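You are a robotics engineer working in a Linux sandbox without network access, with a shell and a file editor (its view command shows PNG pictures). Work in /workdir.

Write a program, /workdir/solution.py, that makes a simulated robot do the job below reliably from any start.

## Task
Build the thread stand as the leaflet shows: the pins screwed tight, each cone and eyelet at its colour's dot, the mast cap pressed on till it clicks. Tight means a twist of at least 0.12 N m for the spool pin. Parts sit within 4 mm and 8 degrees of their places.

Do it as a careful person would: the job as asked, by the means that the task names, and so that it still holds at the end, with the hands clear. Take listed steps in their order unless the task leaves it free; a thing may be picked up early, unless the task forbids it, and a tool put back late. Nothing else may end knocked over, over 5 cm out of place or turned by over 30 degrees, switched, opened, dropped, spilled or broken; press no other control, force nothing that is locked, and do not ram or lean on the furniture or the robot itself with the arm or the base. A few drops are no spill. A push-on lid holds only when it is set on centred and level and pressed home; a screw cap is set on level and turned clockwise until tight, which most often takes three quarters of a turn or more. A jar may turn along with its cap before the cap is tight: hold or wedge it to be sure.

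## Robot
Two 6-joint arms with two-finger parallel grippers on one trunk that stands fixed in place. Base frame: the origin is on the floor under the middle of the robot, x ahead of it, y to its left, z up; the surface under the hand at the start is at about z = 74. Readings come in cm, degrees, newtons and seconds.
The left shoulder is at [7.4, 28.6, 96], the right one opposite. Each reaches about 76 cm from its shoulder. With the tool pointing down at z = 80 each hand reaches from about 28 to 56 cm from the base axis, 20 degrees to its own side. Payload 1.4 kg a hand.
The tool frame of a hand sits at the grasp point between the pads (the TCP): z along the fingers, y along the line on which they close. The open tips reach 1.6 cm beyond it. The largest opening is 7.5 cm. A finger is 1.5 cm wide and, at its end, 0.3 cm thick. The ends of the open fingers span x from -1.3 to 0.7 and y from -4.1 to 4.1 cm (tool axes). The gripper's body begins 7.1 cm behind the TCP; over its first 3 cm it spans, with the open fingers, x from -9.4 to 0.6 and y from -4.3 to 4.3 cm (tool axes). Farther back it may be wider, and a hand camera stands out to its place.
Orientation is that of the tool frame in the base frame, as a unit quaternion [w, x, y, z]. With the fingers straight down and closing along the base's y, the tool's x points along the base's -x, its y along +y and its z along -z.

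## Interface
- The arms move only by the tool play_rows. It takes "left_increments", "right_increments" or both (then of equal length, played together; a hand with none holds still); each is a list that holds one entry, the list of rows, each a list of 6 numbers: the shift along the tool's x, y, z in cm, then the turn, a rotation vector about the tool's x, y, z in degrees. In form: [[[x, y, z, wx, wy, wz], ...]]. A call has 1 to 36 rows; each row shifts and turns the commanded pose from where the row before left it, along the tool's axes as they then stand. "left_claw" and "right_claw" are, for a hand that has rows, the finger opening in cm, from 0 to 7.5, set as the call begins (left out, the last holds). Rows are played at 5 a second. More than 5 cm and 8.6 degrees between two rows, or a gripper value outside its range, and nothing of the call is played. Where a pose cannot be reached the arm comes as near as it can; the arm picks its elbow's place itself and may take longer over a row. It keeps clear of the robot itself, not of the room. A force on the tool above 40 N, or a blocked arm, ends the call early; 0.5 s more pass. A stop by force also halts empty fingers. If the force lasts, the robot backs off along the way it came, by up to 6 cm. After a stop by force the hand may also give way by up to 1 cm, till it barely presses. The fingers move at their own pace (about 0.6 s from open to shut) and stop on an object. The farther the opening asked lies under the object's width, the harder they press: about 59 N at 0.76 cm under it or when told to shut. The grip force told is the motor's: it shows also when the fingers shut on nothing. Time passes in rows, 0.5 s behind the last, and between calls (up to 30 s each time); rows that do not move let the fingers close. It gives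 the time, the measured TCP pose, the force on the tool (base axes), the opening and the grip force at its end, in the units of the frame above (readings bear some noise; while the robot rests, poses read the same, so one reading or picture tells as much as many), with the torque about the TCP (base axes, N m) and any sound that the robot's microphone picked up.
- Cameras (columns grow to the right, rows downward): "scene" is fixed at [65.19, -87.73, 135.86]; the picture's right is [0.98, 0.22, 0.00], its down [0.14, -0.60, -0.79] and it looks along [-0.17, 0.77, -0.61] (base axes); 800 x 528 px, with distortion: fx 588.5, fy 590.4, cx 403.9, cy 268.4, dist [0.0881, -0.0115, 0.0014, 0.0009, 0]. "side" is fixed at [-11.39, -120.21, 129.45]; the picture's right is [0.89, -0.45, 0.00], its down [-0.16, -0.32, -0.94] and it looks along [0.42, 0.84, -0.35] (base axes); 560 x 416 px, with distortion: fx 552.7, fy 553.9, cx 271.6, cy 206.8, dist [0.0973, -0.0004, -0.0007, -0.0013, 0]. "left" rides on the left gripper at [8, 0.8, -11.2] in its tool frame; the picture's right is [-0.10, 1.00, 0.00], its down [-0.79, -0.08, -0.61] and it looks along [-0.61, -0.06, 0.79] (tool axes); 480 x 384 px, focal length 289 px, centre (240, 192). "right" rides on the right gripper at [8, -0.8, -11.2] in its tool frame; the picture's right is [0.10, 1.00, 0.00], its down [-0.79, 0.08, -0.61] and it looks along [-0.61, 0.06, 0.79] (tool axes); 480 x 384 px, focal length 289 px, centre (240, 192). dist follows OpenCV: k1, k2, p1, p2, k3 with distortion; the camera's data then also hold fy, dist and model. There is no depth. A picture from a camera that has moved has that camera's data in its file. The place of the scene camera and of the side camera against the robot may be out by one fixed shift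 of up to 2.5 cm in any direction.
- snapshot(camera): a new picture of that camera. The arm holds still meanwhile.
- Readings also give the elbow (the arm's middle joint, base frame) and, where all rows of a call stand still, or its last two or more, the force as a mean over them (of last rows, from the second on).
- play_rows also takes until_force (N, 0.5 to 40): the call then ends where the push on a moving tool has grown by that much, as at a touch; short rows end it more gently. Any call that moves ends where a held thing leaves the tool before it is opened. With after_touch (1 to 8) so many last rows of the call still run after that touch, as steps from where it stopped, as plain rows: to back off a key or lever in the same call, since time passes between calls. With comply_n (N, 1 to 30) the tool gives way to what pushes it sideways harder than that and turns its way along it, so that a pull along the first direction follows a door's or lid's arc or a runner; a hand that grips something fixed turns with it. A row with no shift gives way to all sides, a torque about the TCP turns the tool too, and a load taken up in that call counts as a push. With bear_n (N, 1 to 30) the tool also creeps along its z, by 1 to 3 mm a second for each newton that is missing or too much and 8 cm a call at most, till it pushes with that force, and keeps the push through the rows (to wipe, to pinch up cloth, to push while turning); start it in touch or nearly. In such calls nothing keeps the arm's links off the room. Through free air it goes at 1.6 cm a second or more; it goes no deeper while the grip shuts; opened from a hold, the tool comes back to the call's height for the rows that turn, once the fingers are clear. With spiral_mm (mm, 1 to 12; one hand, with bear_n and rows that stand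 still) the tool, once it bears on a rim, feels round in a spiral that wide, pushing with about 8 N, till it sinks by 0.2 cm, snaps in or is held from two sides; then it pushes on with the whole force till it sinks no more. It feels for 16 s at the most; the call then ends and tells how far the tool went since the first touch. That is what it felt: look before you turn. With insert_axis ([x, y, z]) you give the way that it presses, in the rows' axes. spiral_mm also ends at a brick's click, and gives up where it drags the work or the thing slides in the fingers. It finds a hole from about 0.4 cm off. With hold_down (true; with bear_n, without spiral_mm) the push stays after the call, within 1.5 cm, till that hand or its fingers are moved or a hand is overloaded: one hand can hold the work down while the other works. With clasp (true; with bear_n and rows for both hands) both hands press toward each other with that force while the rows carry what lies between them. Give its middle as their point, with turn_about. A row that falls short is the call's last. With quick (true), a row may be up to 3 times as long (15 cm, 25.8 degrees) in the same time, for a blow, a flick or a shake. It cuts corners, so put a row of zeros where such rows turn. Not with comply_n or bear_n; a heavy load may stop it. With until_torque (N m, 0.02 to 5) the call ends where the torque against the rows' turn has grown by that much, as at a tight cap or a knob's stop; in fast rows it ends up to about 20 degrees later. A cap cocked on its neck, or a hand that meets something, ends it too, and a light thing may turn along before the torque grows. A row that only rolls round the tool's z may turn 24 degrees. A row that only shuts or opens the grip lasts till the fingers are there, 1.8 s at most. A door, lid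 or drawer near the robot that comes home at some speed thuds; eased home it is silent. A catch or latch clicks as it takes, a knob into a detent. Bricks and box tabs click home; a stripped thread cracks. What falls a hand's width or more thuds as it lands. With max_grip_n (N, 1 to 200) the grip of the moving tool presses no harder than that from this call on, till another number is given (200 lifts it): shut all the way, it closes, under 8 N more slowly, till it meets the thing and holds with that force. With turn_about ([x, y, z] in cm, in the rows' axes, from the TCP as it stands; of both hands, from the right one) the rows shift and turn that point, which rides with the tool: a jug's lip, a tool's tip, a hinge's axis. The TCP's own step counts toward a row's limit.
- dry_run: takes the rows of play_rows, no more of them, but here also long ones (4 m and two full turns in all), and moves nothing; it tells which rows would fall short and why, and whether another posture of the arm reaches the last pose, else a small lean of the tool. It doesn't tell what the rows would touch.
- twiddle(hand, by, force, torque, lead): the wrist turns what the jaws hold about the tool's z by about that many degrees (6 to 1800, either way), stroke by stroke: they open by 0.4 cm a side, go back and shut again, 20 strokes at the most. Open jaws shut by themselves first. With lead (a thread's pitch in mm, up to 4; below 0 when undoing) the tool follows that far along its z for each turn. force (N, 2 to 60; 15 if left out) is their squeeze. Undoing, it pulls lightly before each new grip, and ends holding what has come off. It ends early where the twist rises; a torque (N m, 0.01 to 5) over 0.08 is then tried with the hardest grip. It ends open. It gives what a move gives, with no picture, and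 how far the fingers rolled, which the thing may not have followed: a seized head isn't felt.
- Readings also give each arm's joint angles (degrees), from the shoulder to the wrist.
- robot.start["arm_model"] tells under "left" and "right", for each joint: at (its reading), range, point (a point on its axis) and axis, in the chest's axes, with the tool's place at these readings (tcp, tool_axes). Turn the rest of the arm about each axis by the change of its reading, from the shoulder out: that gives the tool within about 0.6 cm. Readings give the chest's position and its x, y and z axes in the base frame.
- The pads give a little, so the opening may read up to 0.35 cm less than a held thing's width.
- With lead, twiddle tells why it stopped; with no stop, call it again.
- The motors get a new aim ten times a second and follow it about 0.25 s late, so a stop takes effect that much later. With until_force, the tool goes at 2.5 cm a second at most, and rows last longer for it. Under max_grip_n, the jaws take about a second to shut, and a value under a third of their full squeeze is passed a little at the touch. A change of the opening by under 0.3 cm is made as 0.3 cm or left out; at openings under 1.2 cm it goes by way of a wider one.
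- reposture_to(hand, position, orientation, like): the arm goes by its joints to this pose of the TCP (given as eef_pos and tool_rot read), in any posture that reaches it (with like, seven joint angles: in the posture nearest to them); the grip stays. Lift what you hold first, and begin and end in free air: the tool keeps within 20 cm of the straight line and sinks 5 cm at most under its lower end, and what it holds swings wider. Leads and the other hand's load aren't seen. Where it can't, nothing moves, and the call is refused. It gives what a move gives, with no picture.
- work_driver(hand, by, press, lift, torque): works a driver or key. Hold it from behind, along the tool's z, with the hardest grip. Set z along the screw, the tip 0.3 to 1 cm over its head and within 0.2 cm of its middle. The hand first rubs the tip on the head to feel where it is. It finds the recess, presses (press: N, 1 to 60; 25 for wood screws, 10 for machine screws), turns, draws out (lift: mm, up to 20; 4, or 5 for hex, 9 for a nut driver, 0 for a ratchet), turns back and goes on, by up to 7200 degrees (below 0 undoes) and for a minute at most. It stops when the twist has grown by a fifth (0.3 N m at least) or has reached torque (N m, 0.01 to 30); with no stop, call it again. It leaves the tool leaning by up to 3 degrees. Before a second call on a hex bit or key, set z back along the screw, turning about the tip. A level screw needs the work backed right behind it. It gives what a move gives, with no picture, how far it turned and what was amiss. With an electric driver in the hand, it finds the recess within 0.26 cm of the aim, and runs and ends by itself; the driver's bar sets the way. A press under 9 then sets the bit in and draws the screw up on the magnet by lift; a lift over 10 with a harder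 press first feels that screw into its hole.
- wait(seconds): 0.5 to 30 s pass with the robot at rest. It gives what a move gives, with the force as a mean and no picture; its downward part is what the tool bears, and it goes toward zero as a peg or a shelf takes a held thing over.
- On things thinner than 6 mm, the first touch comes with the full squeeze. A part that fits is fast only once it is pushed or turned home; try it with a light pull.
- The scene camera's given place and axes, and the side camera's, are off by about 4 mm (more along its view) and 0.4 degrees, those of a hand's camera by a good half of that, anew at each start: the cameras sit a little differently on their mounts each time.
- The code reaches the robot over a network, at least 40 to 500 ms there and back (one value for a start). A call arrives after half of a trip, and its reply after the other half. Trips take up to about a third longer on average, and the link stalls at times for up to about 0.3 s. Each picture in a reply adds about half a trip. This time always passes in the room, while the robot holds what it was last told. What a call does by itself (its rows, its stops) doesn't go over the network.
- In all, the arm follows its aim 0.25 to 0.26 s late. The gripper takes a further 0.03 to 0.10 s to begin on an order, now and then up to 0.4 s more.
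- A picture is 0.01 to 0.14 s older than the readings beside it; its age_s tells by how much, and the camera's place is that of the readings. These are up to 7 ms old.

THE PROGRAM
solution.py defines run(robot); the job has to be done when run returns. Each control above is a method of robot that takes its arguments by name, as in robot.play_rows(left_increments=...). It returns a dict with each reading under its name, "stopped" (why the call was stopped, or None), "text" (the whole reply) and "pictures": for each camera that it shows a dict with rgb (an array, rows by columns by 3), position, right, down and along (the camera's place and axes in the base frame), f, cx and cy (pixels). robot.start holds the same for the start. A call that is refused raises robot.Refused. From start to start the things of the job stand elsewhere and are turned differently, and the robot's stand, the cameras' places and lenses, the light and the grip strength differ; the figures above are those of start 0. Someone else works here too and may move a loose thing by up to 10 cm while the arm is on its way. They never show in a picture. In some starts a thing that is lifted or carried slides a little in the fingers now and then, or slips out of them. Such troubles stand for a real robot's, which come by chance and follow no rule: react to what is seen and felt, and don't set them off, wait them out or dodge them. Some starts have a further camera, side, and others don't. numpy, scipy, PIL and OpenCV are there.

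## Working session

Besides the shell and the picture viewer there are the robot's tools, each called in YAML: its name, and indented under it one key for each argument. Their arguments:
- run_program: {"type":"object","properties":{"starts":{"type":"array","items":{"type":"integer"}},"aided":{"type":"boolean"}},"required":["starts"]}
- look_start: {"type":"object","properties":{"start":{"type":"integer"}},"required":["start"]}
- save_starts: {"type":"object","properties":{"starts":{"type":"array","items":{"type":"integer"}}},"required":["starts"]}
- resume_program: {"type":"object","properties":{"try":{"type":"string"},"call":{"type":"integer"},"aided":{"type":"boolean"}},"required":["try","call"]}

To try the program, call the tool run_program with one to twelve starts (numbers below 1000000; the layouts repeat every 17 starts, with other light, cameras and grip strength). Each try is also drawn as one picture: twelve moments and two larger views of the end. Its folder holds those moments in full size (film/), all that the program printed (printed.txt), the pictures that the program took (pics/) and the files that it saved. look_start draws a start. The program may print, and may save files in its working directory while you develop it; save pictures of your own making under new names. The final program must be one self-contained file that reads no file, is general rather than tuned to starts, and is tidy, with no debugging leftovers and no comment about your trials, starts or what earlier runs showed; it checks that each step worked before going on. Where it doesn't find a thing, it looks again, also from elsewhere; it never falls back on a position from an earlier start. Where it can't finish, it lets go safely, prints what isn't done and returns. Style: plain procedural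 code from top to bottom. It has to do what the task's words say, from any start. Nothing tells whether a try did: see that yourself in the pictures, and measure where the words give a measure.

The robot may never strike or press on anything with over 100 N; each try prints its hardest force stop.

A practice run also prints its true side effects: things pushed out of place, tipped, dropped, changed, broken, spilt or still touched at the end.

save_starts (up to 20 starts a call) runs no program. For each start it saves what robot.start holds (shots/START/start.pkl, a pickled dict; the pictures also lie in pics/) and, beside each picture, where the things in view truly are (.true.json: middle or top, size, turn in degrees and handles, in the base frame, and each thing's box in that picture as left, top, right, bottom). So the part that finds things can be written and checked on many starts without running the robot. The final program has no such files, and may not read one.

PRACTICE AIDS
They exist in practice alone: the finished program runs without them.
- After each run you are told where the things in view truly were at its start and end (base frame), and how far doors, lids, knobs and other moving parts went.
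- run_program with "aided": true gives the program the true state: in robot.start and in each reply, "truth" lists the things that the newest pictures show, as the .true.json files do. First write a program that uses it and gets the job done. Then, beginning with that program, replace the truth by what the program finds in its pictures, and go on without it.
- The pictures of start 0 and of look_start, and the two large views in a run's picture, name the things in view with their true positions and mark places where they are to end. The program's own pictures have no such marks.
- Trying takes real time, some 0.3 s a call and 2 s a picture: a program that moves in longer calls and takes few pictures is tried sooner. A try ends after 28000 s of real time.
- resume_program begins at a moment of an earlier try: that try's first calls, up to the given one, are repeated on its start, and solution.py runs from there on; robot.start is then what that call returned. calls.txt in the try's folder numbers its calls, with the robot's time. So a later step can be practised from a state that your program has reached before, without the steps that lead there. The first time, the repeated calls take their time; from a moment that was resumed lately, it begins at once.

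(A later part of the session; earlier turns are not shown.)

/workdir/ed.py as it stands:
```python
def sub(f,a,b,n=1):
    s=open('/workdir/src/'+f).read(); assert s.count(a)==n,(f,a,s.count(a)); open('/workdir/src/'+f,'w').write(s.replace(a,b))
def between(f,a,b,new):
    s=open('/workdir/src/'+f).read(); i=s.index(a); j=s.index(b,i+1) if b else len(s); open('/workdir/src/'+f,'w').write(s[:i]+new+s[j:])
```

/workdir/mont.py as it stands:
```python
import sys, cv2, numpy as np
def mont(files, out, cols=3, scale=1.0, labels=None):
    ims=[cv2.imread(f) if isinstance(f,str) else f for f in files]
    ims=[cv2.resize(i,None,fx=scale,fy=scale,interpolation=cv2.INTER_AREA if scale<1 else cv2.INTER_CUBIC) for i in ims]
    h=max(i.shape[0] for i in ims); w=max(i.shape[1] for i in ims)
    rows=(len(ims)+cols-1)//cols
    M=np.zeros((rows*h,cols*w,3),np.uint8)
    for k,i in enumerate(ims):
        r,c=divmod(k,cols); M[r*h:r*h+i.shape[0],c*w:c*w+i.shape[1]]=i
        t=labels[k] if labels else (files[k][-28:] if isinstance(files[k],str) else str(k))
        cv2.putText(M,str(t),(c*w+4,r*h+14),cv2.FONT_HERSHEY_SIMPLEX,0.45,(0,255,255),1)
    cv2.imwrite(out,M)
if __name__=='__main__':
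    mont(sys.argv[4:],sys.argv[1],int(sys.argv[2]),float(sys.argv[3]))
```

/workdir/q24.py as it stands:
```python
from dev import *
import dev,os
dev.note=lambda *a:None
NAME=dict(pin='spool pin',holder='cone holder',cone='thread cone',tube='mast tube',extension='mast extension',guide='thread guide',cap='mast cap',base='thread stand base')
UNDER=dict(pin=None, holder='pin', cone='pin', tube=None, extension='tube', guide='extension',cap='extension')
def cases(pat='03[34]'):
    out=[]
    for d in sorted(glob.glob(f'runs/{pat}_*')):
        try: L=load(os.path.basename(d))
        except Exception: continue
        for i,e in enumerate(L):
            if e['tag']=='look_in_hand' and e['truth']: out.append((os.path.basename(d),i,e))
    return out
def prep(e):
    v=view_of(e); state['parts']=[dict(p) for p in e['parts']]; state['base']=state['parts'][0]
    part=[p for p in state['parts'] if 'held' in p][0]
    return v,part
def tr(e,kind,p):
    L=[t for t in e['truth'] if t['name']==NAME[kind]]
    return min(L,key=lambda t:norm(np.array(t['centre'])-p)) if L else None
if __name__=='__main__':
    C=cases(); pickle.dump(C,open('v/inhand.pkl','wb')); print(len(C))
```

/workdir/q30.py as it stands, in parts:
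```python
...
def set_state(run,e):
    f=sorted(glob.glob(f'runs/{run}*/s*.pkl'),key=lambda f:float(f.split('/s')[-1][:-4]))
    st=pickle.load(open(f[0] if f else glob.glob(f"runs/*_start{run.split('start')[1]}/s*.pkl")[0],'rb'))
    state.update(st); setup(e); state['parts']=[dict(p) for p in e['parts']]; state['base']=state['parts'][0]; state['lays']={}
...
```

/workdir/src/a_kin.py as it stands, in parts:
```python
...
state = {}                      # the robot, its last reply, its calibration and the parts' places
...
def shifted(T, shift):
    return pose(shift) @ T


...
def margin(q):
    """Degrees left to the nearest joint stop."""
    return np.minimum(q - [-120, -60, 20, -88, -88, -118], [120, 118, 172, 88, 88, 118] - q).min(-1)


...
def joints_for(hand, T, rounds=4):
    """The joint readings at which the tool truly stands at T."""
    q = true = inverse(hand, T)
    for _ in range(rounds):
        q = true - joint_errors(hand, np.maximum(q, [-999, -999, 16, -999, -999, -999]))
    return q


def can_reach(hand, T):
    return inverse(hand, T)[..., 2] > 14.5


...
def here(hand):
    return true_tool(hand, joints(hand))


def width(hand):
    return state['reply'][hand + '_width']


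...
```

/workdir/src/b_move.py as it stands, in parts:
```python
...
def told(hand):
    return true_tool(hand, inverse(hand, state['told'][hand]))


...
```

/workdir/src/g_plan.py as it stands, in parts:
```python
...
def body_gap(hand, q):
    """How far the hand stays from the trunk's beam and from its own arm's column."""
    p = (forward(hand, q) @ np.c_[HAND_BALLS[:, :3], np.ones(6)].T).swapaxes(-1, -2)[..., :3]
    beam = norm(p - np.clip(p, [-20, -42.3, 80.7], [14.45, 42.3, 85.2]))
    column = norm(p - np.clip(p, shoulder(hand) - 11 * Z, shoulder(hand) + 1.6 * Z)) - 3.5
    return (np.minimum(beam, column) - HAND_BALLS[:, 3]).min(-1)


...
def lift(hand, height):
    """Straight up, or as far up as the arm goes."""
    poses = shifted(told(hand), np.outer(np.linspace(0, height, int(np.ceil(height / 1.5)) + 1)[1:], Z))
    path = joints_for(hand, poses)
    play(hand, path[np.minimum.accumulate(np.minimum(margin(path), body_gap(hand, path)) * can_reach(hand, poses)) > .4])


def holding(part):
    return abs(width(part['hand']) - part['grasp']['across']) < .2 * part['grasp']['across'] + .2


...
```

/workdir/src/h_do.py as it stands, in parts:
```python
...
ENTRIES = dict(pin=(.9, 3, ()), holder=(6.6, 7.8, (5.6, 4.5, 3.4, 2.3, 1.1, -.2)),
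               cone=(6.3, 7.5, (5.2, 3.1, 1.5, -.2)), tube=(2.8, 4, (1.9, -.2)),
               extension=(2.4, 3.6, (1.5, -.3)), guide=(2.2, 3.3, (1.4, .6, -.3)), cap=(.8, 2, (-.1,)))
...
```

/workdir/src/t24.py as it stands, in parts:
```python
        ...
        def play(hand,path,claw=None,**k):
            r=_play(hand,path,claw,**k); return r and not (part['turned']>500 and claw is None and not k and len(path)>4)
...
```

```bash
cd /workdir; cat src/g_plan.py; cat tl.sh sv.sh rc.sh im.py
```

```text
# ---------------------------------------------------------------- keeping clear

# Balls round the hand (middle in the tool's frame, radius) that must keep off the robot's body.
HAND_BALLS = np.array([[8.9, 0, -13.1, 3.25], [4.8, 0, -14.2, 5.5], [-4.4, 2.26, -5.7, 7.27],
                       [-4.4, -2.26, -5.7, 7.27], [0, 0, 0, 4.75], [-4.4, 0, -16.6, 5]])


def body_gap(hand, q):
    """How far the hand stays from the trunk's beam and from its own arm's column."""
    p = (forward(hand, q) @ np.c_[HAND_BALLS[:, :3], np.ones(6)].T).swapaxes(-1, -2)[..., :3]
    beam = norm(p - np.clip(p, [-20, -42.3, 80.7], [14.45, 42.3, 85.2]))
    column = norm(p - np.clip(p, shoulder(hand) - 11 * Z, shoulder(hand) + 1.6 * Z)) - 3.5
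    return (np.minimum(beam, column) - HAND_BALLS[:, 3]).min(-1)


def awkwardness(hand, T):
    """What it costs to stand at a pose: more near the joints' stops, infinite out of reach."""
    q = joints_for(hand, T, 2)
    room, gap = margin(q), body_gap(hand, q)
    cost = (6 / np.maximum(room, 1) + (25 / np.maximum(q[..., 2] - 13.8, 1)) ** 2 + (q[..., 4] / 60) ** 2
            + (q[..., 5] / 130) ** 2 + .7 * np.maximum(3 - gap, 0))
    return np.where(can_reach(hand, T) & (room > 1.5) & (gap > .8) & (T[..., 1, 3] * SIDE[hand] > -32), cost, np.inf)


def obstacles(*but):
    return np.r_[points_of([p for p in state['parts'] if not any(p is other for other in but)]), state['strange']]


def over_table(T, body):
    return (T[..., 2, :3] @ body[1].reshape(-1, 3).T).min(-1) + T[..., 2, 3] - TABLE


def gaps(hand, q, body, points):
    """How far each piece of the hand and the arm stays from the points, and last how far from the table."""
    T, elbow, bend, wrist, motor = arm_points(hand, q + joint_errors(hand, q))
    balls = np.array([wrist, motor, bend, .75 * bend + .25 * elbow, .5 * bend + .5 * elbow])
    near = np.r_[points[norm(points - (T[:3, 3] + wrist) / 2) < 24], [[0, 0, 0]]]
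    inside = body[0][..., :3] @ apply(inv(T), near).T + body[0][..., 3:]
    return np.r_[inside.max(1).min(1), norm(near - balls[:, None]).min(1) - 4.5,
                 min(over_table(T, body), balls[:, 2].min() - 4.5 - TABLE)]


def crowding(hand, T, rise, body, points):
    """What it costs to come straight down to a pose between the points."""
    d = np.min([gaps(hand, joints_for(hand, shifted(T, up * Z)), body, points)
                for up in np.linspace(0, rise, int(rise / 3) + 1)], 0)
    return np.inf if d.min() < .2 else (np.maximum(1.8 - d, 0) ** 2).sum() / 2


def raised(hand, q, body):
    """The posture with the shoulder drawn back till the hand passes over the loose parts."""
    while over_table(true_tool(hand, q), body) < 15 and q[1] > -40:
        q = q + [0, -2, .7, 0, 0, 0]
    return q


def hoisted(hand, q, body, height):
    """The posture with the hand straight above where it is, so high over the table, if the arm reaches there."""
    T = true_tool(hand, q)
    T = shifted(T, max(height - over_table(T, body), 0) * Z)
    return joints_for(hand, T) if np.isfinite(awkwardness(hand, T)) else q


def route(hand, goal, body, points, laden):
    """A path of joint readings that passes over and between the parts; a load is kept low where it can be."""
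    def room(q):
        return min(gaps(hand, q, body, points).min(), body_gap(hand, q) - .5, margin(q) + 1)

    start = joints(hand)
    random = np.random.default_rng(0)
    (a, room_a), (b, room_b) = ((forward(hand, q)[:3, 3], room(q)) for q in (start, goal))
    best = -np.inf, None
    plain = [[]] if norm(a - b) < 10 else []
    plain += [[hoisted(hand, q, body, height) for q in (start, goal)] for height in (4.5, 7.5, 11, 14.5) if laden]
    for attempt in range(-len(plain), 120):
        vias = [raised(hand, q, body) for q in (start, goal)] if attempt >= 0 else plain[attempt]
        if attempt > 0:
            vias.insert(1, np.mean(vias, 0))
            vias = [q + min(attempt / 20, 1.5) * size * random.normal([0, -3, 3, -2, 0, 0], [6, 7, 9, 9, 5, 5])
                    for q, size in zip(vias, (1, 1.5, 1))]
        stops = [start] + vias + [goal]
        path = [q for p, r in zip(stops, stops[1:]) for q in swing(hand, p, r, 3)]
        spare = 0
        for q, p in zip(path, forward(hand, np.array(path))[:, :3, 3]):
            spare = min(spare, room(q) - min(2.5, room_a + .15 * norm(p - a), room_b + .15 * norm(p - b)))
            if spare < best[0]:
                break
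        best = max(best, (spare, path), key=lambda option: option[0])
        if best[0] > -.3:
            break
    return best[1]


def lift(hand, height):
    """Straight up, or as far up as the arm goes."""
    poses = shifted(told(hand), np.outer(np.linspace(0, height, int(np.ceil(height / 1.5)) + 1)[1:], Z))
    path = joints_for(hand, poses)
    play(hand, path[np.minimum.accumulate(np.minimum(margin(path), body_gap(hand, path)) * can_reach(hand, poses)) > .4])


def holding(part):
    return abs(width(part['hand']) - part['grasp']['across']) < .2 * part['grasp']['across'] + .2


def travel(hand, T, part=None, claw=None):
    """Goes to a pose by a clear way, with the part that the hand holds, if any."""
    for other in SIDE:
        if other != hand and state['busy'] == other:
            travel(other, parking(other))
    body = hand_body(max(width(hand), claw or 0), part)
    for _ in range(3):
        state['told'][hand], state['busy'] = read_pose(hand), hand
        path = route(hand, joints_for(hand, T), body, obstacles(part), part is not None)
        if play(hand, path, claw) or part and not holding(part):
            break
        lift(hand, 3)


# ---------------------------------------------------------------- choosing how to move a part

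SPOTS = np.array([[x, y, TABLE] for x in np.arange(26, 62, 4.5) for y in np.arange(-45, 46, 4.5)])


def holds_of(kind):
    return [(hand, g) for hand in SIDE for g in GRASPS[kind]]


def turns_of(kind):
    return pose(R=rot(Z, np.array(SPINS[kind])))


def rise_over(kind, P, T):
    """How far the hand rises from T to have its tips well over a part at P."""
    return np.maximum(apply(P, SKINS[kind])[:, 2].max() + 3.5 - T[..., 2, 3], 4.5)


def hold_costs(kind, P, shifts=np.zeros((1, 3)), rise=None):
    """The costs of holding a part at shifts of a pose: by shift, by hand and grasp, and by spin."""
    costs = np.full((len(shifts), 2 * len(GRASPS[kind]), len(SPINS[kind])), np.inf, np.float32)
    for k, (hand, g) in enumerate(holds_of(kind)):
        T = P @ turns_of(kind) @ g['pose']
        usable = (abs(T[:, 2, 1]) < .1) & (over_table(shifted(T, shifts[0]), g['body']) > .3)
        if usable.any():
            T = T[usable]
            up = np.outer(rise_over(kind, P, T) if rise is None else np.full(len(T), rise), Z)
            low, high = (awkwardness(hand, (pose(shifts)[:, None] @ A).reshape(-1, 4, 4)) for A in (T, shifted(T, up)))
            costs[:, k, usable] = (g['cost'] + .7 * low + .5 * high).reshape(len(shifts), -1)
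    return costs


def free_places(part, points, shunned):
    """Poses at which a part can be laid down for a while, their tolls and their costs of holding."""
    kind = part['kind']
    if kind not in state['lays']:
        rests = rests_of(kind, 2)[::1 + (kind != 'guide')]
        state['lays'][kind] = (np.concatenate([shifted(rest, SPOTS) for rest in rests]),
                               np.concatenate([hold_costs(kind, rest, SPOTS) for rest in rests]))
    places, costs = state['lays'][kind]
    edge = cv2.distanceTransform((state['table'] & ~shunned).astype(np.uint8), cv2.DIST_L2, 5) * CELL
    cells = ((places[:, :2, :3] @ SKINS[kind][::3].T + places[:, :2, 3:]).swapaxes(1, 2) - GRID[0, 0, :2]) / CELL
    room = cv2.remap(np.minimum(edge - .5, distance_map(points)).astype(np.float32),
                     cells[..., ::-1].astype(np.float32), None, cv2.INTER_LINEAR).min(1)
    unsteady = np.where(places[:, 2, 2] < .9, 2, dict(tube=4, extension=20).get(kind, 0))
    tolls = 4 + .6 * np.maximum(5 - room, 0) + unsteady + norm(places[:, :2, 3] - centre(part)[:2]) / 40
    return places[room > 1.5], tolls[room > 1.5], costs[room > 1.5]


def best_chain(costs, tolls, ends):
    """The cheapest moves (from, hold, to) from place 0 to one of the ends, and their cost."""
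    total, came = np.r_[0, np.full(len(costs) - 1, np.inf)], np.zeros((len(costs), 2), int)
    for _ in range(4):
        lifted = total[:, None] + costs
        laid = lifted.min(0) + costs + tolls[:, None]
        hold, better = laid.argmin(1), laid.min(1) < total
        came[better] = np.c_[lifted.argmin(0)[hold], hold][better]
        total = np.minimum(total, laid.min(1))
    chain, place = [], ends[total[ends].argmin()]
    cost = total[place]
    while place and cost < np.inf:
        chain.insert(0, (*came[place], place))
        place = came[place][0]
    return chain, cost


def plan_move(part, seat=None, rise=0.0, hold=None, shunned=np.False_):
    """The next move of a part on its way to a seat, by way of free places where one grasp can't do it.

    With no seat the part only goes to a free place outside the shunned cells of the table.
    """
    kind, points = part['kind'], obstacles(part)
    holds, turns = holds_of(kind), turns_of(kind)
    places, tolls, costs = free_places(part, points, shunned)
    places, tolls = np.r_[[part['pose'], part['pose'] if seat is None else seat], places], np.r_[0, 0, tolls]
    costs = np.r_[hold_costs(kind, places[0]), hold_costs(kind, places[1], rise=rise), costs] + 1.5
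    for k, (hand, g) in enumerate(holds):
        if seat is None or hold and not (hand == hold[0] and g is hold[1]) or kind == 'cap' and g['cost'] >= 2:
            costs[1, k] = np.inf
        if 'held' in part:
            costs[0, k] = 0 if hand == part['hand'] and g is part['grasp'] else np.inf
    least, checked = costs.min(2), {(0, k, 0) for k in range(len(holds)) if 'held' in part}
    while True:
        chain, cost = best_chain(least, tolls, np.arange(2, len(places)) if seat is None else np.array([1]))
        stances = {(n, k, costs[n, k].argmin()) for a, k, b in chain for n in (a, b)}
        if stances <= checked:
            break
        for n, k, spin in stances - checked:
            T = places[n] @ turns[spin] @ holds[k][1]['pose']
            up = rise if n == 1 else rise_over(kind, places[n], T)
            plate = .6 * (points[:, 2:] < TABLE + 1.7) * (n == 0)          # the very tips may touch the base's plate
            costs[n, k, spin] += crowding(holds[k][0], T, up, holds[k][1]['body'], points - plate * Z) - 1.5
            least[n, k] = costs[n, k].min()
        checked |= stances
    if not chain:
        return dict(cost=np.inf)
    _, k, n = chain[0]
    return dict(cost=cost, part=part, hand=holds[k][0], grasp=holds[k][1], last=len(chain) == 1,
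                turn=turns[costs[0, k].argmin()], place=places[n] @ turns[costs[n, k].argmin()])
#!/bin/bash
# tl.sh RUN_startN pattern count : lines from the last DONE matching the pattern on
cat /workdir/runs/$1*/notes.txt | sed -E 's/np.float64//g; s/array//g; s/ +/ /g; s/\[ /[/g; s/ \]/]/g; s/([ [(-])0\./\1./g; s/ M=\[[^]]*\]?//' | awk -v p="$2" '$0~"^DONE "p{n=0} {a[n++]=$0} END{for(i=0;i<n;i++)print a[i]}' | awk '/^ \[[0-9]+ /{split($0,w," "); printf "%s ", w[1] "]"; next} {print}' | cut -c1-${W:-170} | sed -n "${3:-1,40}p"
#!/bin/bash
# summary view: only the unusual lines. sv.sh RUN_startN
cat /workdir/runs/$1*/notes.txt | sed -E 's/ +/ /g; s/\[ /[/g; s/ \]/]/g; s/([ [-])0\./\1./g; s/np.float64//g; s/array//g' | awk '/^ felt/{n=length($0); print substr($0,1,32) " ... " substr($0,n-95); next} {print}' | grep -E "${G:-^(DONE|MAPPED|INJECT|spot|stand|aside|pull|DROP|stroke|Trace|Runt| !!| felt| pull)}" | cut -c1-${W:-150}
#!/bin/bash
# resume calls of a run: rc.sh run
for d in /workdir/runs/$1*/; do echo -n "$(basename $d): "; grep DONE $d/notes.txt | while read a k t r; do t=${t#t=}; echo -n "$k@$(awk -v t=$t '($2+0)==(t+0){n=$1} END{print n}' $d/calls.txt) "; done; echo; done
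from dev import *
# im.py cols scale RUN:idx,idx ...
ims=[]
for a in sys.argv[3:]:
    run,idx=a.split(':'); L=load(run)
    for i in idx.split(','):
        e=L[int(i)]; im=draw(view_of(e),[],s=float(sys.argv[2])); im=im[:int(im.shape[0]*300/384)].copy()
        cv2.putText(im,f"{run[-2:]}/{i} {e['cam'][0]} {e['tag']} t={e['r']['time']:.0f}",(4,14),0,.5,(0,0,255),1); ims.append(im)
c=int(sys.argv[1]); ims+=[ims[0]*0]*(-len(ims)%c)
cv2.imwrite('v/a.png',np.vstack([np.hstack(ims[i:i+c]) for i in range(0,len(ims),c)]))
```

```bash
cd /workdir; ./tl.sh 038_start53 cone 1,60 | cut -c1-200; ls runs/038_start53 | head -30; python3 - <<'E'
import pickle
def load(p):
    L=[]
    with open(p,'rb') as f:
        while True:
            try: L.append(pickle.load(f))
            except EOFError: return L
L=load('runs/038_start53/log.pkl')
for i in range(98,112):
    e=L[i]; h=e['cam']; r=e['r']; print(i,e['tag'],h,r['time'],r[h+'_width'],r[h+'_grasp_force'],r[h+'_eef_pos'])
E
```

```text
DONE cone t=1709.0 real=2007 None
move 8.02 True [28. -39. 81.] [59. -8. 76.] 25
[103] take tube right 2 [.08 -.16 -.1 -. -.] .59 .49
 down [-.08 .12 -.04] F=[-2 0 2] w=4.26 g=0
[104]  held [-.08 -. -. .15 -.69 -.1] .89
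 target [-.2 .24 .07] .72 [-.2 .21 .07] .42
 sits [-.15 -.01 .07 -.1] .65 [.01 -.04 .08] .22
 sits [-.03 -.04 .03 -.15] .58 [. . .06] .56
DONE tube t=1753.8 real=2077 None
move 4.38 True [30. -45. 81.] [59. -8. 86.] 45
[108] take extension right 2 [-.04 .36 .04 -. -.] .62 .31
 down [-.12 .18 .17] F=[0 -1 2] w=4.23 g=0
[109]  held [.13 -. -.05 .5 1.62 -.57] .93
 target [-.23 -.2 .] .55 [-.22 -.21 .] .35
 !! 1792.20 {'heard': 'thud'}
 sits [-.24 .01 -.01 -.64] .60 [.01 -.04 -.03] .22
 sits [-.08 -.08 -.01 -.68] .61 [-. . -.] .23
 sits [.01 .14 -.01 -.39] .67 [. -.01 .04] .34
spot extension [([57.0, -19.7, 81.1], 1.0, .28), ([64.2, -2.6, 74.7], -.0, .13), ([64.3, -2.5, 74.7], .0, .11)]
spot extension [([55.3, -19.0, 81.1], 1.0, .12), ([62.5, -25.0, 80.3], 1.0, .04), ([63.5, -14.4, 80.3], 1.0, .04)]
spot extension [([52.4, -12.0, 81.1], 1.0, .16), ([20.6, 29.5, 80.3], 1.0, .1), ([18.9, -24.6, 80.3], 1.0, .07)]
spot extension [([20.6, 29.5, 80.3], 1.0, .11), ([20.6, 29.5, 80.3], 1.0, .1), ([30.5, -48.5, 80.3], 1.0, .08)]
calls.txt
film
film.png
log.pkl
notes.txt
pics
printed.txt
s1003.8.pkl
s1282.8.pkl
s1333.9.pkl
s1382.9.pkl
s1426.2.pkl
s144.8.pkl
s1538.5.pkl
s1585.0.pkl
s1625.4.pkl
s1671.2.pkl
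s1709.0.pkl
s1753.8.pkl
s441.6.pkl
s724.4.pkl
solution.py
98 watch right 1676.4 0.0 12.3 [64.38, -34.18, 91.94]
99 reach_down right 1678.1 6.21 0.1 [70.62, -34.91, 90.25]
100 look_in_hand right 1692.2 4.52 19.4 [53.93, -11.92, 93.93]
101 watch right 1709.0 0.64 0.1 [43.04, -11.46, 94.69]
102 watch right 1719.3 0.0 7.8 [27.53, -38.59, 94.36]
103 reach_down right 1721.5 4.26 0.1 [28.0, -39.4, 91.78]
104 look_in_hand right 1735.6 2.35 40.9 [59.79, -7.42, 90.11]
105 watch right 1750.7 2.32 40.3 [44.07, -9.69, 92.63]
106 watch right 1753.8 2.32 40.4 [47.01, -15.98, 93.32]
107 watch right 1762.0 2.32 39.6 [29.23, -44.64, 94.26]
108 reach_down right 1765.2 4.23 0.1 [29.05, -46.07, 91.89]
109 look_in_hand right 1781.4 2.32 42.1 [58.06, -7.3, 96.44]
110 watch right 1797.2 0.0 5.9 [46.32, -9.19, 103.17]
111 watch right 1800.1 0.0 5.6 [49.21, -16.0, 103.05]
```

```bash
cd /workdir; awk '$2>1734 && $2<1752' runs/038_start53/calls.txt | cut -c1-220 | head -40
```

```text
970 1735.6 s play_rows
971 1735.8 s snapshot
972 1738.2 s play_rows
973 1739.2 s play_rows
974 1740.1 s play_rows
975 1741.0 s play_rows
976 1742.5 s play_rows
977 1744.4 s play_rows
978 1745.3 s play_rows
979 1746.7 s play_rows
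980 1747.8 s play_rows
981 1750.7 s play_rows
982 1750.9 s snapshot
```

```bash
cd /workdir; cat q30.py | head -40; cat src/a_kin.py
```

```text
from q24 import *
import time
def groups(run):
    L=load(run); G=[];cur=[]
    for i,e in enumerate(L):
        if e['tag']=='watch' and e['parts']: cur.append(i)
        else:
            if len(cur)>1: G.append(cur)
            cur=[]
    if len(cur)>1: G.append(cur)
    return L,G
def set_state(run,e):
    f=sorted(glob.glob(f'runs/{run}*/s*.pkl'),key=lambda f:float(f.split('/s')[-1][:-4]))
    st=pickle.load(open(f[0] if f else glob.glob(f"runs/*_start{run.split('start')[1]}/s*.pkl")[0],'rb'))
    state.update(st); setup(e); state['parts']=[dict(p) for p in e['parts']]; state['base']=state['parts'][0]; state['lays']={}
def lost(e):
    """parts whose believed place is off, with truth"""
    out=[]
    for kind in NAME:
        P=[p for p in state['parts'] if p['kind']==kind]; T=[t for t in e['truth'] if t['name']==NAME[kind]]
        if not P or not T or kind=='base': continue
        D=np.array([[norm((centre(p)-t['centre'])*[1,1,.5]) for t in T] for p in P])
        for i,j in zip(*linear_sum_assignment(np.minimum(D,8))):
            if D[i,j]>.9 and 'seat' not in P[i]: out.append((P[i],T[j]))
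    return out
def test(run,idx,L):
    e=L[idx[0]]; set_state(run,e); V=[view_of(L[i],True) for i in idx]
    for part,t in lost(e):
        N=[]; dev.note=lambda *a:N.append(a); part.pop('missed',0); t0=time.time()
        spot(part,V,norm((GRID-centre(part))[...,:2])<14)
        print(run,idx,part['kind'],t['centre'],t['tilt'],'OK ' if norm(centre(part)-t['centre'])<1 else 'BAD',N[-1][2],f'{time.time()-t0:.0f}s')
if __name__=='__main__':
  for d in sorted(glob.glob('runs/%s_*'%sys.argv[1])):
    run=os.path.basename(d); L,G=groups(run)
    for g in G:
        for k in range(0,min(len(g),6)-1,2): test(run,g[k:k+2],L)
import cv2
import numpy as np
from scipy.optimize import least_squares, linear_sum_assignment
from scipy.spatial import cKDTree
from scipy.spatial.transform import Rotation

# Lengths are in cm, angles in degrees, poses are 4 x 4 matrices in the robot's base frame.
X, Y, Z = np.eye(3)
SIDE = {'left': 1, 'right': -1}
TABLE = 74.0
state = {}                      # the robot, its last reply, its calibration and the parts' places


# ---------------------------------------------------------------- poses

inv = np.linalg.inv


def rot(axis, degrees):
    x, y, z = axis
    K = np.array([[0, -z, y], [z, 0, -x], [-y, x, 0]])
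    angle = np.radians(degrees)[..., None, None]
    return np.eye(3) + np.sin(angle) * K + (1 - np.cos(angle)) * (K @ K)


def pose(p=(0, 0, 0), R=np.eye(3)):
    T = np.zeros(max(np.shape(p)[:-1], R.shape[:-2]) + (4, 4))
    T[..., :3, :3], T[..., :3, 3], T[..., 3, 3] = R, p, 1
    return T


def apply(T, points):
    return np.asarray(points, float) @ T[:3, :3].T + T[:3, 3]


def twist(x):
    return pose(x[:3], cv2.Rodrigues(np.radians(x[3:6]))[0])


def untwist(T):
    return np.concatenate([T[..., :3, 3], Rotation.from_matrix(T[..., :3, :3]).as_rotvec(degrees=True)], -1)


def shifted(T, shift):
    return pose(shift) @ T


def upright(x, y, yaw=0.0, z=TABLE):
    return pose((x, y, z), rot(Z, yaw))


def heading(v):
    return np.degrees(np.arctan2(v[..., 1], v[..., 0]))


def wrap(degrees):
    return (degrees + 180) % 360 - 180


def norm(v):
    return np.linalg.norm(v, axis=-1)


def tool(p, toward, tilt=0.0):
    """Fingers down, leaning by tilt toward the heading that the hand camera faces."""
    return pose(p, rot(Z, toward) @ rot(Y, 180 - tilt))


# ---------------------------------------------------------------- the arms

WRIST_TO_TCP = np.array([4.4, 0, 16.64])
# The readings' errors: six joint offsets, shift and lean of the arm's foot, sag and play of
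# the wrist, the camera's shift and turn on its mount, and the sag of the shoulder.
ERROR_MEAN = np.r_[0, .75, .1, 0, 0, 0, 0, 0, -.1, 0, -1.3, .28, .12, .19, np.zeros(6), .45]
ERROR_SPREAD = np.r_[.6, .5, .5, 3, 2, 2, .25, .25, .2, .3, .4, .2, .12, .05, [.17] * 3, [.2] * 3, .3]


def shoulder(hand):
    return np.array([6, 30 * SIDE[hand], 96.0])


def arm_points(hand, q):
    """The tool's pose, and the places of elbow, wrist pitch joint, wrist and the motor behind the wrist."""
    q = q.T
    R = rot(Z, q[0])
    elbow = shoulder(hand) + 2 * R[..., 0] + 26.4 * (R @ rot(Y, q[1]))[..., 2]
    bend = elbow + R @ rot(Y, q[1] + q[2]) @ [-6, 0, 24.5]
    R = R @ rot(Y, q[1] + q[2] + q[3])
    wrist = bend + 7.39 * R[..., 2]
    motor = wrist - 4.8 * R[..., 0]
    R = R @ rot(X, q[4]) @ rot(Z, q[5])
    return pose(wrist + R @ WRIST_TO_TCP, R), elbow, bend, wrist, motor


def forward(hand, q):
    return arm_points(hand, q)[0]


def inverse(hand, T):
    """Joint angles for a pose; the elbow is straight where the arm is too short."""
    w = T[..., :3, 3] - T[..., :3, :3] @ WRIST_TO_TCP - shoulder(hand)
    R = rot(Z, -heading(w)) @ T[..., :3, :3]
    pitch = np.arctan2(-R[..., 0, 2], -R[..., 2, 2]) + np.pi
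    r, h = norm(w[..., :2]) - 2 - 7.39 * np.sin(pitch), w[..., 2] - 7.39 * np.cos(pitch)
    upper, fore = 26.4, np.hypot(6, 24.5)
    c = np.clip((r * r + h * h - upper ** 2 - fore ** 2) / (2 * upper * fore), -1, 1)
    q1 = np.arctan2(r, h) - np.arctan2(fore * np.sqrt(1 - c * c), upper + fore * c)
    q2 = np.arccos(c) + np.arctan2(6, 24.5)
    return np.degrees([np.radians(heading(w)), q1, q2, pitch - q1 - q2, -np.arcsin(np.clip(R[..., 1, 2], -1, 1)),
                       np.arctan2(R[..., 1, 0], R[..., 1, 1])]).T


def margin(q):
    """Degrees left to the nearest joint stop."""
    return np.minimum(q - [-120, -60, 20, -88, -88, -118], [120, 118, 172, 88, 88, 118] - q).min(-1)


def arm_model(hand, e):
    """An arm with errors e. The readings are right about the TCP in the middle of the arm's range."""
    q = np.array([0, 25, 95, 60, 0, 0.0])
    lean = pose(shoulder(hand)) @ twist(np.r_[0, 0, 0, e[9:11], 0]) @ pose(-shoulder(hand))
    foot = shifted(lean, e[6:9] + (forward(hand, q) - lean @ forward(hand, q + e[:6]))[:3, 3])
    return dict(error=e, foot=foot, camera=state['mount'][hand] @ twist(e[14:20]))


def joint_errors(hand, q):
    """By how much the joints truly differ from their readings; the foot's share fades near full stretch."""
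    arm, (T, _, bend, *_) = state['arm'][hand], arm_points(hand, q)
    e = arm['error']
    errors = wrap(inverse(hand, T + .001 * (arm['foot'] @ T - T)) - q) / .001
    errors = e[:6] + errors / np.maximum(abs(errors).max(-1, keepdims=True) / 7.4, 1)
    pitch, lean = np.radians(q[..., 1:4].sum(-1)), np.radians(q[..., 4])
    on_pitch = np.sin(pitch) * (1.0 + 0.52 * np.cos(lean))
    errors[..., 1] += e[20] * (norm((bend - shoulder(hand))[..., :2]) / 32 - 1)
    errors[..., 3] += e[11] * on_pitch + e[12] * np.tanh(on_pitch / .1)
    errors[..., 4] += e[13] * np.tanh(5 * np.sin(lean) * np.cos(pitch))
    return errors


def true_tool(hand, q):
    return forward(hand, q + joint_errors(hand, q))


def true_camera(hand, q):
    return true_tool(hand, q) @ state['arm'][hand]['camera']


def joints_for(hand, T, rounds=4):
    """The joint readings at which the tool truly stands at T."""
    q = true = inverse(hand, T)
    for _ in range(rounds):
        q = true - joint_errors(hand, np.maximum(q, [-999, -999, 16, -999, -999, -999]))
    return q


def can_reach(hand, T):
    return inverse(hand, T)[..., 2] > 14.5


def read_pose(hand):
    w, x, y, z = state['reply'][hand + '_tool_rot']
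    return pose(state['reply'][hand + '_eef_pos'], Rotation.from_quat([x, y, z, w]).as_matrix())


def joints(hand):
    return inverse(hand, read_pose(hand))


def here(hand):
    return true_tool(hand, joints(hand))


def width(hand):
    return state['reply'][hand + '_width']


def bearing(hand, p):
    return heading(p[..., :2] - shoulder(hand)[:2])
```

```bash
cd /workdir; cat > p17.py <<'E'
from q30 import *
import dev
for run,i,kind in (('038_start53',104,'tube'),('038_start55',None,'extension'),('038_start58',None,'cone')):
    L=load(run)
    if i is None: i=max(k for k,e in enumerate(L) if e['tag']=='look_in_hand')
    for k in range(i-1,i+4):
        e=L[k]; h=e['cam']; r=e['r']; print(k,e['tag'],h,r['time'],r[h+'_width'],r[h+'_grasp_force'],r[h+'_eef_pos'],r[h+'_joint angles'])
    e=L[i]; set_state(run,e); h=e['cam']; state['reply']=e['r']
    T=shifted(here(h),-ENTRIES[kind][1]*Z); print(run,kind,'tilt',np.degrees(np.arccos(-T[2,2])))
    for up in np.arange(0,12,1.25):
        P=shifted(T,up*Z); q=joints_for(h,P); print(up,q.round(),margin(q).round(1),body_gap(h,q).round(1),can_reach(h,P))
E
python3 p17.py 2>&1 | head -70
```

```text
103 reach_down right 1721.5 4.26 0.1 [28.0, -39.4, 91.78] [-27.7, -19.5, 0.0, 135.8, 41.6, 73.6, -40.9]
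104 look_in_hand right 1735.6 2.35 40.9 [59.79, -7.42, 90.11] [23.5, 62.8, 0.0, 29.3, 58.4, 96.2, 14.2]
105 watch right 1750.7 2.32 40.3 [44.07, -9.69, 92.63] [29.5, 15.8, 0.0, 102.5, 28.7, 97.7, 15.1]
106 watch right 1753.8 2.32 40.4 [47.01, -15.98, 93.32] [15.9, 16.0, 0.0, 100.7, 31.0, 76.2, -23.8]
107 watch right 1762.0 2.32 39.6 [29.23, -44.64, 94.26] [-29.7, 10.0, 0.0, 102.2, 67.3, 91.4, -10.5]
038_start53 tube tilt 24.773344332468167
0.0 [24. 59. 46. 46.  6. 15.] 26.3 28.3 True
1.25 [24. 59. 43. 49.  6. 15.] 22.8 28.8 True
2.5 [24. 60. 38. 53.  6. 14.] 18.1 29.3 True
3.75 [24. 62. 31. 57.  6. 14.] 11.0 30.0 True
5.0 [23. 66. 21. 63.  6. 14.] 1.0 30.6 False
6.25 [23. 65. 21. 65.  6. 14.] 1.0 30.7 False
7.5 [23. 63. 21. 66.  6. 14.] 1.0 30.8 False
8.75 [23. 62. 21. 67.  6. 14.] 1.0 30.9 False
10.0 [23. 61. 21. 69.  6. 14.] 1.0 31.0 False
11.25 [23. 60. 21. 70.  6. 14.] 1.0 31.1 False
135 reach_down right 1939.0 3.6 0.0 [42.4, -21.63, 80.72] [13.7, 24.5, 0.0, 116.5, 18.4, 90.7, -3.5]
136 look_in_hand right 1946.9 1.75 54.2 [48.17, -31.41, 79.9] [-0.9, 34.3, 0.0, 102.9, 22.4, 91.6, -3.8]
Traceback (most recent call last):
  File "/workdir/p17.py", line 7, in <module>
    e=L[k]; h=e['cam']; r=e['r']; print(k,e['tag'],h,r['time'],r[h+'_width'],r[h+'_grasp_force'],r[h+'_eef_pos'],r[h+'_joint angles'])
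      ~^^^
IndexError: list index out of range
```

```bash
cd /workdir; ./tl.sh 038_start55 tube 1,40 | cut -c1-170; ./tl.sh 038_start58 'holder' 1,70 | tail -32 | cut -c1-170; python3 im.py 4 1 038_start55:95,96,97,98 038_start58:92,93,94,95
```

```text
DONE tube t=1700.8 real=2022 None
move 4.75 True [36. -38. 81.] [57. 3. 86.] 45
[94] take extension right 2 [.09 .1 -.05 . .] .39 .59
 down [.03 .08 .03] F=[0 0 2] w=4.26 g=0
[95]  held [.08 .01 .06 .06 -.85 .04] .90
 target [-.14 -.01 -.01] .78 [-.13 -.01 -.02] .70
 sits [-.26 -.13 .01 -.44] .47 [.01 -.03 -.03] .05
 sits [-.17 -.26 .01 -.46] .54 [.06 -.06 -.03] .26
 sits [.12 . -.11 .25] .60 [.01 .01 .02] .16
spot extension [([51.5, 13.0, 81.1], 1.0, .22), ([65.1, 4.9, 80.3], 1.0, .05), ([65.5, -.0, 80.3], 1.0, .05)]
spot extension [([53.3, -11.1, 81.1], 1.0, .18), ([23.8, 17.2, 80.3], 1.0, .13), ([50.0, 19.5, 76.3], -.0, .07)]
spot extension [([51.8, .3, 81.1], 1.0, .16), ([57.8, -6.2, 81.9], 1.0, .09), ([57.8, -6.2, 81.9], 1.0, .08)]
spot extension [([51.9, -12.1, 81.1], 1.0, .22), ([23.8, 17.1, 80.3], 1.0, .15), ([23.8, 17.1, 80.3], 1.0, .13)]
aside cap 5.07 [42.76 -21.67 74.72] [48.5 -31.5 74.]
 !! 1939.00 {'heard': 'thud, thud, thud, thud'}
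[135] take cap right 1 [.02 -.11 .01 -. -.] 1.00 .79
 down [-.04 -.09 .12] F=[0 0 3] w=3.6 g=0
[136]  held [-.03 .01 .02 -.06 -.15 .01] 1.00
 set [.08 .02 .04] F=[0 0 2] w=1.75 g=54
DONE holder t=1478.4 real=1770 None
move .45 True [46. -31. 79.] [49. -20. 77.] 45
[86] take cone right 2 [.12 .02 .12 . .] .38 .65
 down [-.01 -.04 -.01] F=[0 0 2] w=6.16 g=0
[87]  held [.15 .02 -.37 .16 .62 -.03] .86
 target [.26 .16 .1] .71 [.27 .14 .1] .14
[88]  held [-. . .01 .05 .08 .04] .86
 target [.25 .14 .11] .72 [.27 .1 .11] .50
 sits [.05 .06 .07 -.25] .77 [.05 .05 -.03] .85
DONE cone t=1517.7 real=1812 None
move .65 True [61. -47. 80.] [48. 4. 77.] 45
[91] take cone right 2 [-.09 .38 .05 . .] .73 .63
 down [-.03 .05 .04] F=[5 -2 -1] w=6.23 g=0
[92]  held [-.03 . -.04 .07 .77 -.01] .92
 target [.27 .2 -.01] .71 [.27 .2 -.01] .36
 sits [-. .13 .07 -.01] .68 [. . .02] .16
 sits [-.02 .14 .03 -.03] .67 [.02 -.02 -.02] .10
 sits [-.05 -.02 . .25] .69 [-.01 .01 -.07] .12
spot cone [([58.9, 2.5, 76.4], -.1, .14), ([57.1, 3.5, 78.0], -.1, .13), ([58.4, 4.2, 76.4], -.1, .12)]
spot cone [([58.9, 2.8, 77.2], -.3, .06), ([57.4, .6, 78.0], -.1, .05), ([73.3, 2.7, 76.4], -.1, .0)]
spot cone [([57.4, -4.9, 78.0], -.1, .0), ([44.4, 3.4, 78.0], -.1, .0), ([71.4, 1.0, 76.4], -.1, .0)]
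```

View /workdir/v/a.png

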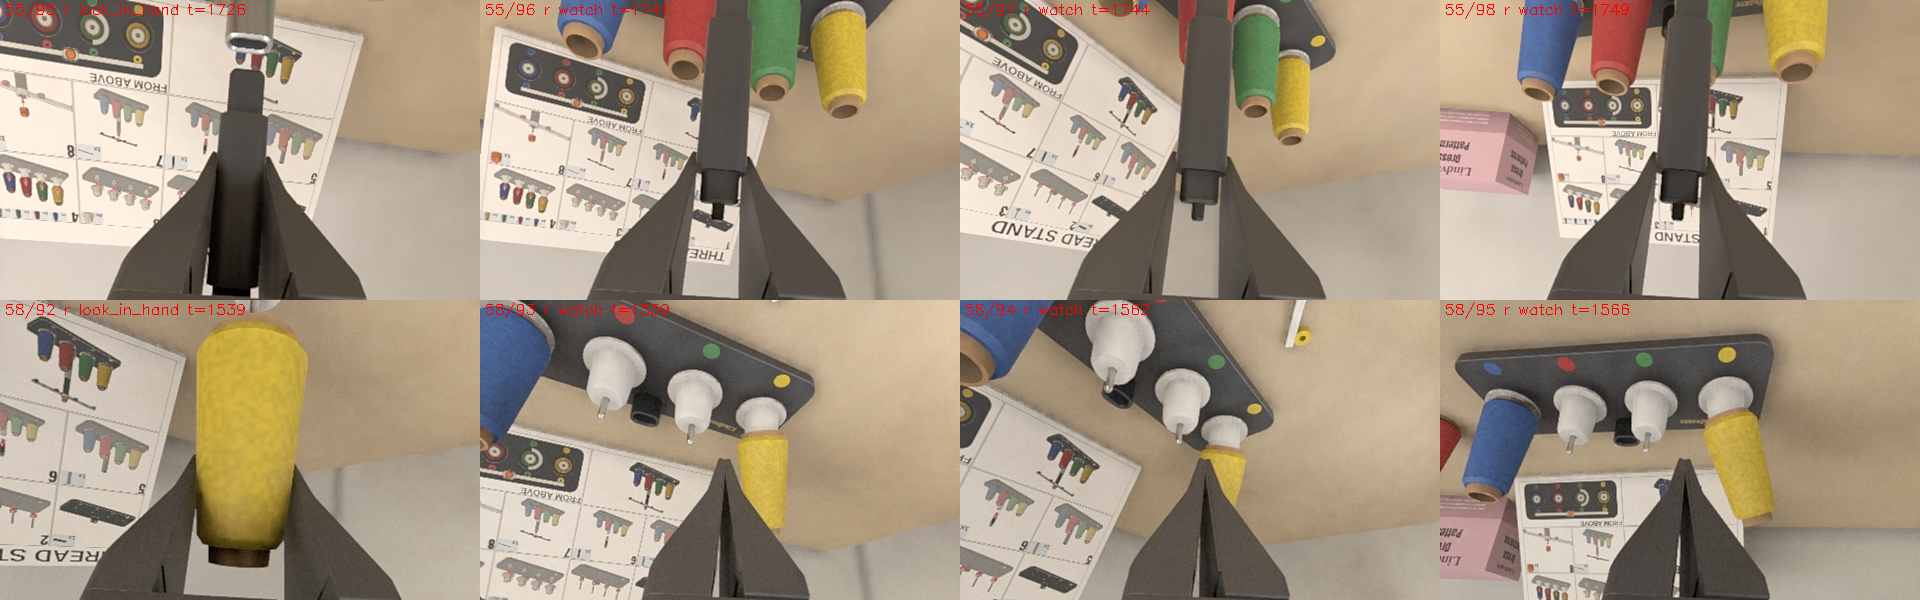

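```bash
cd /workdir; awk '$2>1537 && $2<1560' runs/038_start58/calls.txt | tr '\n' ';'; echo; awk '$2>1499 && $2<1518' runs/038_start58/calls.txt | tr '\n' ';'; echo; python3 - <<'E'
from q30 import *
L=load('038_start58')
for k in range(90,96):
    e=L[k]; h=e['cam']; r=e['r']; print(k,e['tag'],h,r['time'],r[h+'_width'],r[h+'_grasp_force'],r[h+'_eef_pos'],r[h+'_joint angles'])
e=L[92]; set_state('038_start58',e); h='right'; state['reply']=e['r']
T=shifted(here(h),-7.5*Z)
for up in np.arange(0,12,1.25):
    P=shifted(T,up*Z); q=joints_for(h,P); print(up,q.round(),margin(q).round(1),body_gap(h,q).round(1),can_reach(h,P))
E
cat runs/038_start58/printed.txt | head; ls runs/038_start58/film
```

```text
848 1539.2 s play_rows;849 1539.4 s snapshot;850 1541.5 s play_rows;851 1542.4 s play_rows;852 1543.2 s play_rows;853 1544.7 s play_rows;854 1546.6 s play_rows;855 1548.1 s play_rows;856 1549.8 s play_rows;857 1550.7 s play_rows;858 1552.0 s play_rows;859 1553.7 s play_rows;860 1558.8 s play_rows;861 1559.0 s snapshot;
823 1499.2 s snapshot;824 1501.2 s play_rows;825 1502.1 s play_rows;826 1503.0 s play_rows;827 1503.9 s play_rows;828 1505.4 s play_rows;829 1507.3 s play_rows;830 1509.0 s play_rows;831 1510.7 s play_rows;832 1511.6 s play_rows;833 1512.8 s play_rows;834 1514.5 s play_rows;835 1517.7 s play_rows;836 1517.9 s snapshot;
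90 watch right 1522.8 0.0 0.2 [52.75, -44.25, 89.78] [-18.1, 43.9, 0.0, 62.3, 55.6, 84.8, -6.8]
91 reach_down right 1524.6 6.23 0.1 [59.96, -46.88, 87.1] [-15.6, 45.5, 0.0, 71.5, 25.7, 99.0, 11.0]
92 look_in_hand right 1539.2 4.61 17.6 [48.66, 1.88, 90.24] [37.2, 35.9, 0.0, 80.2, 26.4, 92.6, 4.5]
93 watch right 1558.8 0.02 0.1 [37.67, -7.47, 91.97] [35.9, 18.5, 0.0, 96.5, 46.1, 94.8, 14.2]
94 watch right 1561.6 0.02 0.1 [40.27, -12.27, 92.06] [24.1, 18.9, 0.0, 96.0, 47.9, 76.9, -22.3]
95 watch right 1565.9 0.02 0.1 [37.47, -1.62, 92.3] [44.8, 32.2, 0.0, 75.4, 63.5, 108.7, 52.0]
0.0 [37. 42. 89. 12.  3.  5.] 68.7 18.3 True
1.25 [37. 40. 88. 14.  3.  5.] 67.6 18.5 True
2.5 [37. 39. 86. 17.  2.  4.] 66.5 18.8 True
3.75 [37. 38. 85. 19.  2.  4.] 65.1 19.1 True
5.0 [37. 37. 84. 22.  2.  4.] 63.6 19.5 True
6.25 [37. 37. 82. 24.  2.  4.] 62.0 20.0 True
7.5 [37. 36. 80. 26.  2.  4.] 60.2 20.5 True
8.75 [37. 35. 78. 29.  2.  4.] 58.2 21.0 True
10.0 [37. 35. 76. 32.  2.  4.] 56.0 21.7 True
11.25 [37. 35. 74. 34.  2.  4.] 53.6 22.3 True
Stopped: the cone can't be found
Not done: 3 x cone, 1 x tube, 1 x extension, 1 x guide, 1 x cap
00_0s.png
01_36s.png
02_87s.png
03_175s.png
04_285s.png
05_396s.png
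06_609s.png
07_834s.png
08_1031s.png
09_1205s.png
10_1485s.png
11_1728s.png
```

```bash
cd /workdir; python3 - <<'E'
from ed import *
between('src/g_plan.py','def lift(hand, height):','def holding(part):','''def lift(hand, height):
    """Goes up; where the arm can't go straight up, it slants in the plane between its fingers."""
    T, path = told(hand), []
    for up in np.linspace(0, height, int(np.ceil(height / 1.5)) + 1)[1:]:
        slants = np.array(sorted(np.linspace(-1, 1, 21), key=abs))
        poses = shifted(T, up * (Z + np.outer(slants, np.cross(T[:3, 1], Z))))
        postures = joints_for(hand, poses)
        room = np.minimum(margin(postures) - 2, body_gap(hand, postures)) * can_reach(hand, poses)
        if room.max() < .4:
            break
        path.append(postures[np.argmax(room >= .4)])
    play(hand, path)


''')
sub('src/g_plan.py','''        if play(hand, path, claw) or part and not holding(part):
''','''        away = len(path) // 2 * (claw == 0 and width(hand) > .5)          # fingers shut only when well away
        if play(hand, path[:away]) and play(hand, path[away:], claw) or part and not holding(part):
''')
E
sed -n '/^def lift/,/^# ----/p' src/g_plan.py; ./tl.sh 038_start57 holder 1,40; cat runs/038_start57/printed.txt | head -5; grep -n "move\|aside" runs/038_start57/notes.txt | tail -8
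```

```text
def lift(hand, height):
    """Straight up, or as far up as the arm goes."""
    poses = shifted(told(hand), np.outer(np.linspace(0, height, int(np.ceil(height / 1.5)) + 1)[1:], Z))
    path = joints_for(hand, poses)
    play(hand, path[np.minimum.accumulate(np.minimum(margin(path), body_gap(hand, path)) * can_reach(hand, poses)) > .4])


def holding(part):
    return abs(width(part['hand']) - part['grasp']['across']) < .2 * part['grasp']['across'] + .2


def travel(hand, T, part=None, claw=None):
    """Goes to a pose by a clear way, with the part that the hand holds, if any."""
    for other in SIDE:
        if other != hand and state['busy'] == other:
            travel(other, parking(other))
    body = hand_body(max(width(hand), claw or 0), part)
    for _ in range(3):
        state['told'][hand], state['busy'] = read_pose(hand), hand
        path = route(hand, joints_for(hand, T), body, obstacles(part), part is not None)
        if play(hand, path, claw) or part and not holding(part):
            break
        lift(hand, 3)


# ---------------------------------------------------------------- choosing how to move a part
DONE holder t=1788.0 real=2037 None
spot holder [([60.0, 30.2, 76.1], -.3, .11), ([59.0, 32.1, 76.1], -.3, .11), ([60.8, 31.7, 76.2], 1.0, .1)]
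spot holder [([61.6, 30.0, 76.1], -.3, .14), ([60.8, 31.7, 76.2], 1.0, .1), ([28.4, 6.4, 76.1], -.3, .08)]
spot holder [([61.6, 30.4, 76.1], -.3, .11), ([60.8, 31.8, 76.2], 1.0, .1), ([61.0, 32.0, 76.1], -.3, .05)]
Stopped: the holder can't be found
Not done: 1 x holder, 4 x cone, 1 x tube, 1 x extension, 1 x guide, 1 x cap
86:move 4.54 True [40.  4. 78.] [ 54. -11.  76.] 10
100:move 28.09 False [38. 20. 75.] [41. 17. 75.] 97
107:move 15.54 False [40. 14. 75.] [40.  4. 74.] 66
114:move 4.27 True [40.  4. 78.] [ 54. -19.  76.] 10
127:move 0.79 True [43. 44. 76.] [54.  5. 77.] 25
136:move 1.27 True [56. 38. 76.] [54. -3. 77.] 35
145:move 2.16 True [58. 27. 76.] [ 54. -11.  77.] 45
152:move 30.39 True [78. 25. 76.] [ 54. -11.  77.] 60Traceback (most recent call last):
  File "<stdin>", line 2, in <module>
  File "/workdir/ed.py", line 4, in between
    s=open('/workdir/src/'+f).read(); i=s.index(a); j=s.index(b,i+1) if b else len(s); open('/workdir/src/'+f,'w').write(s[:i]+new+s[j:])
      ~~~~^^^^^^^^^^^^^^^^^^^
FileNotFoundError: [Errno 2] No such file or directory: '/workdir/src/src/g_plan.py'
```

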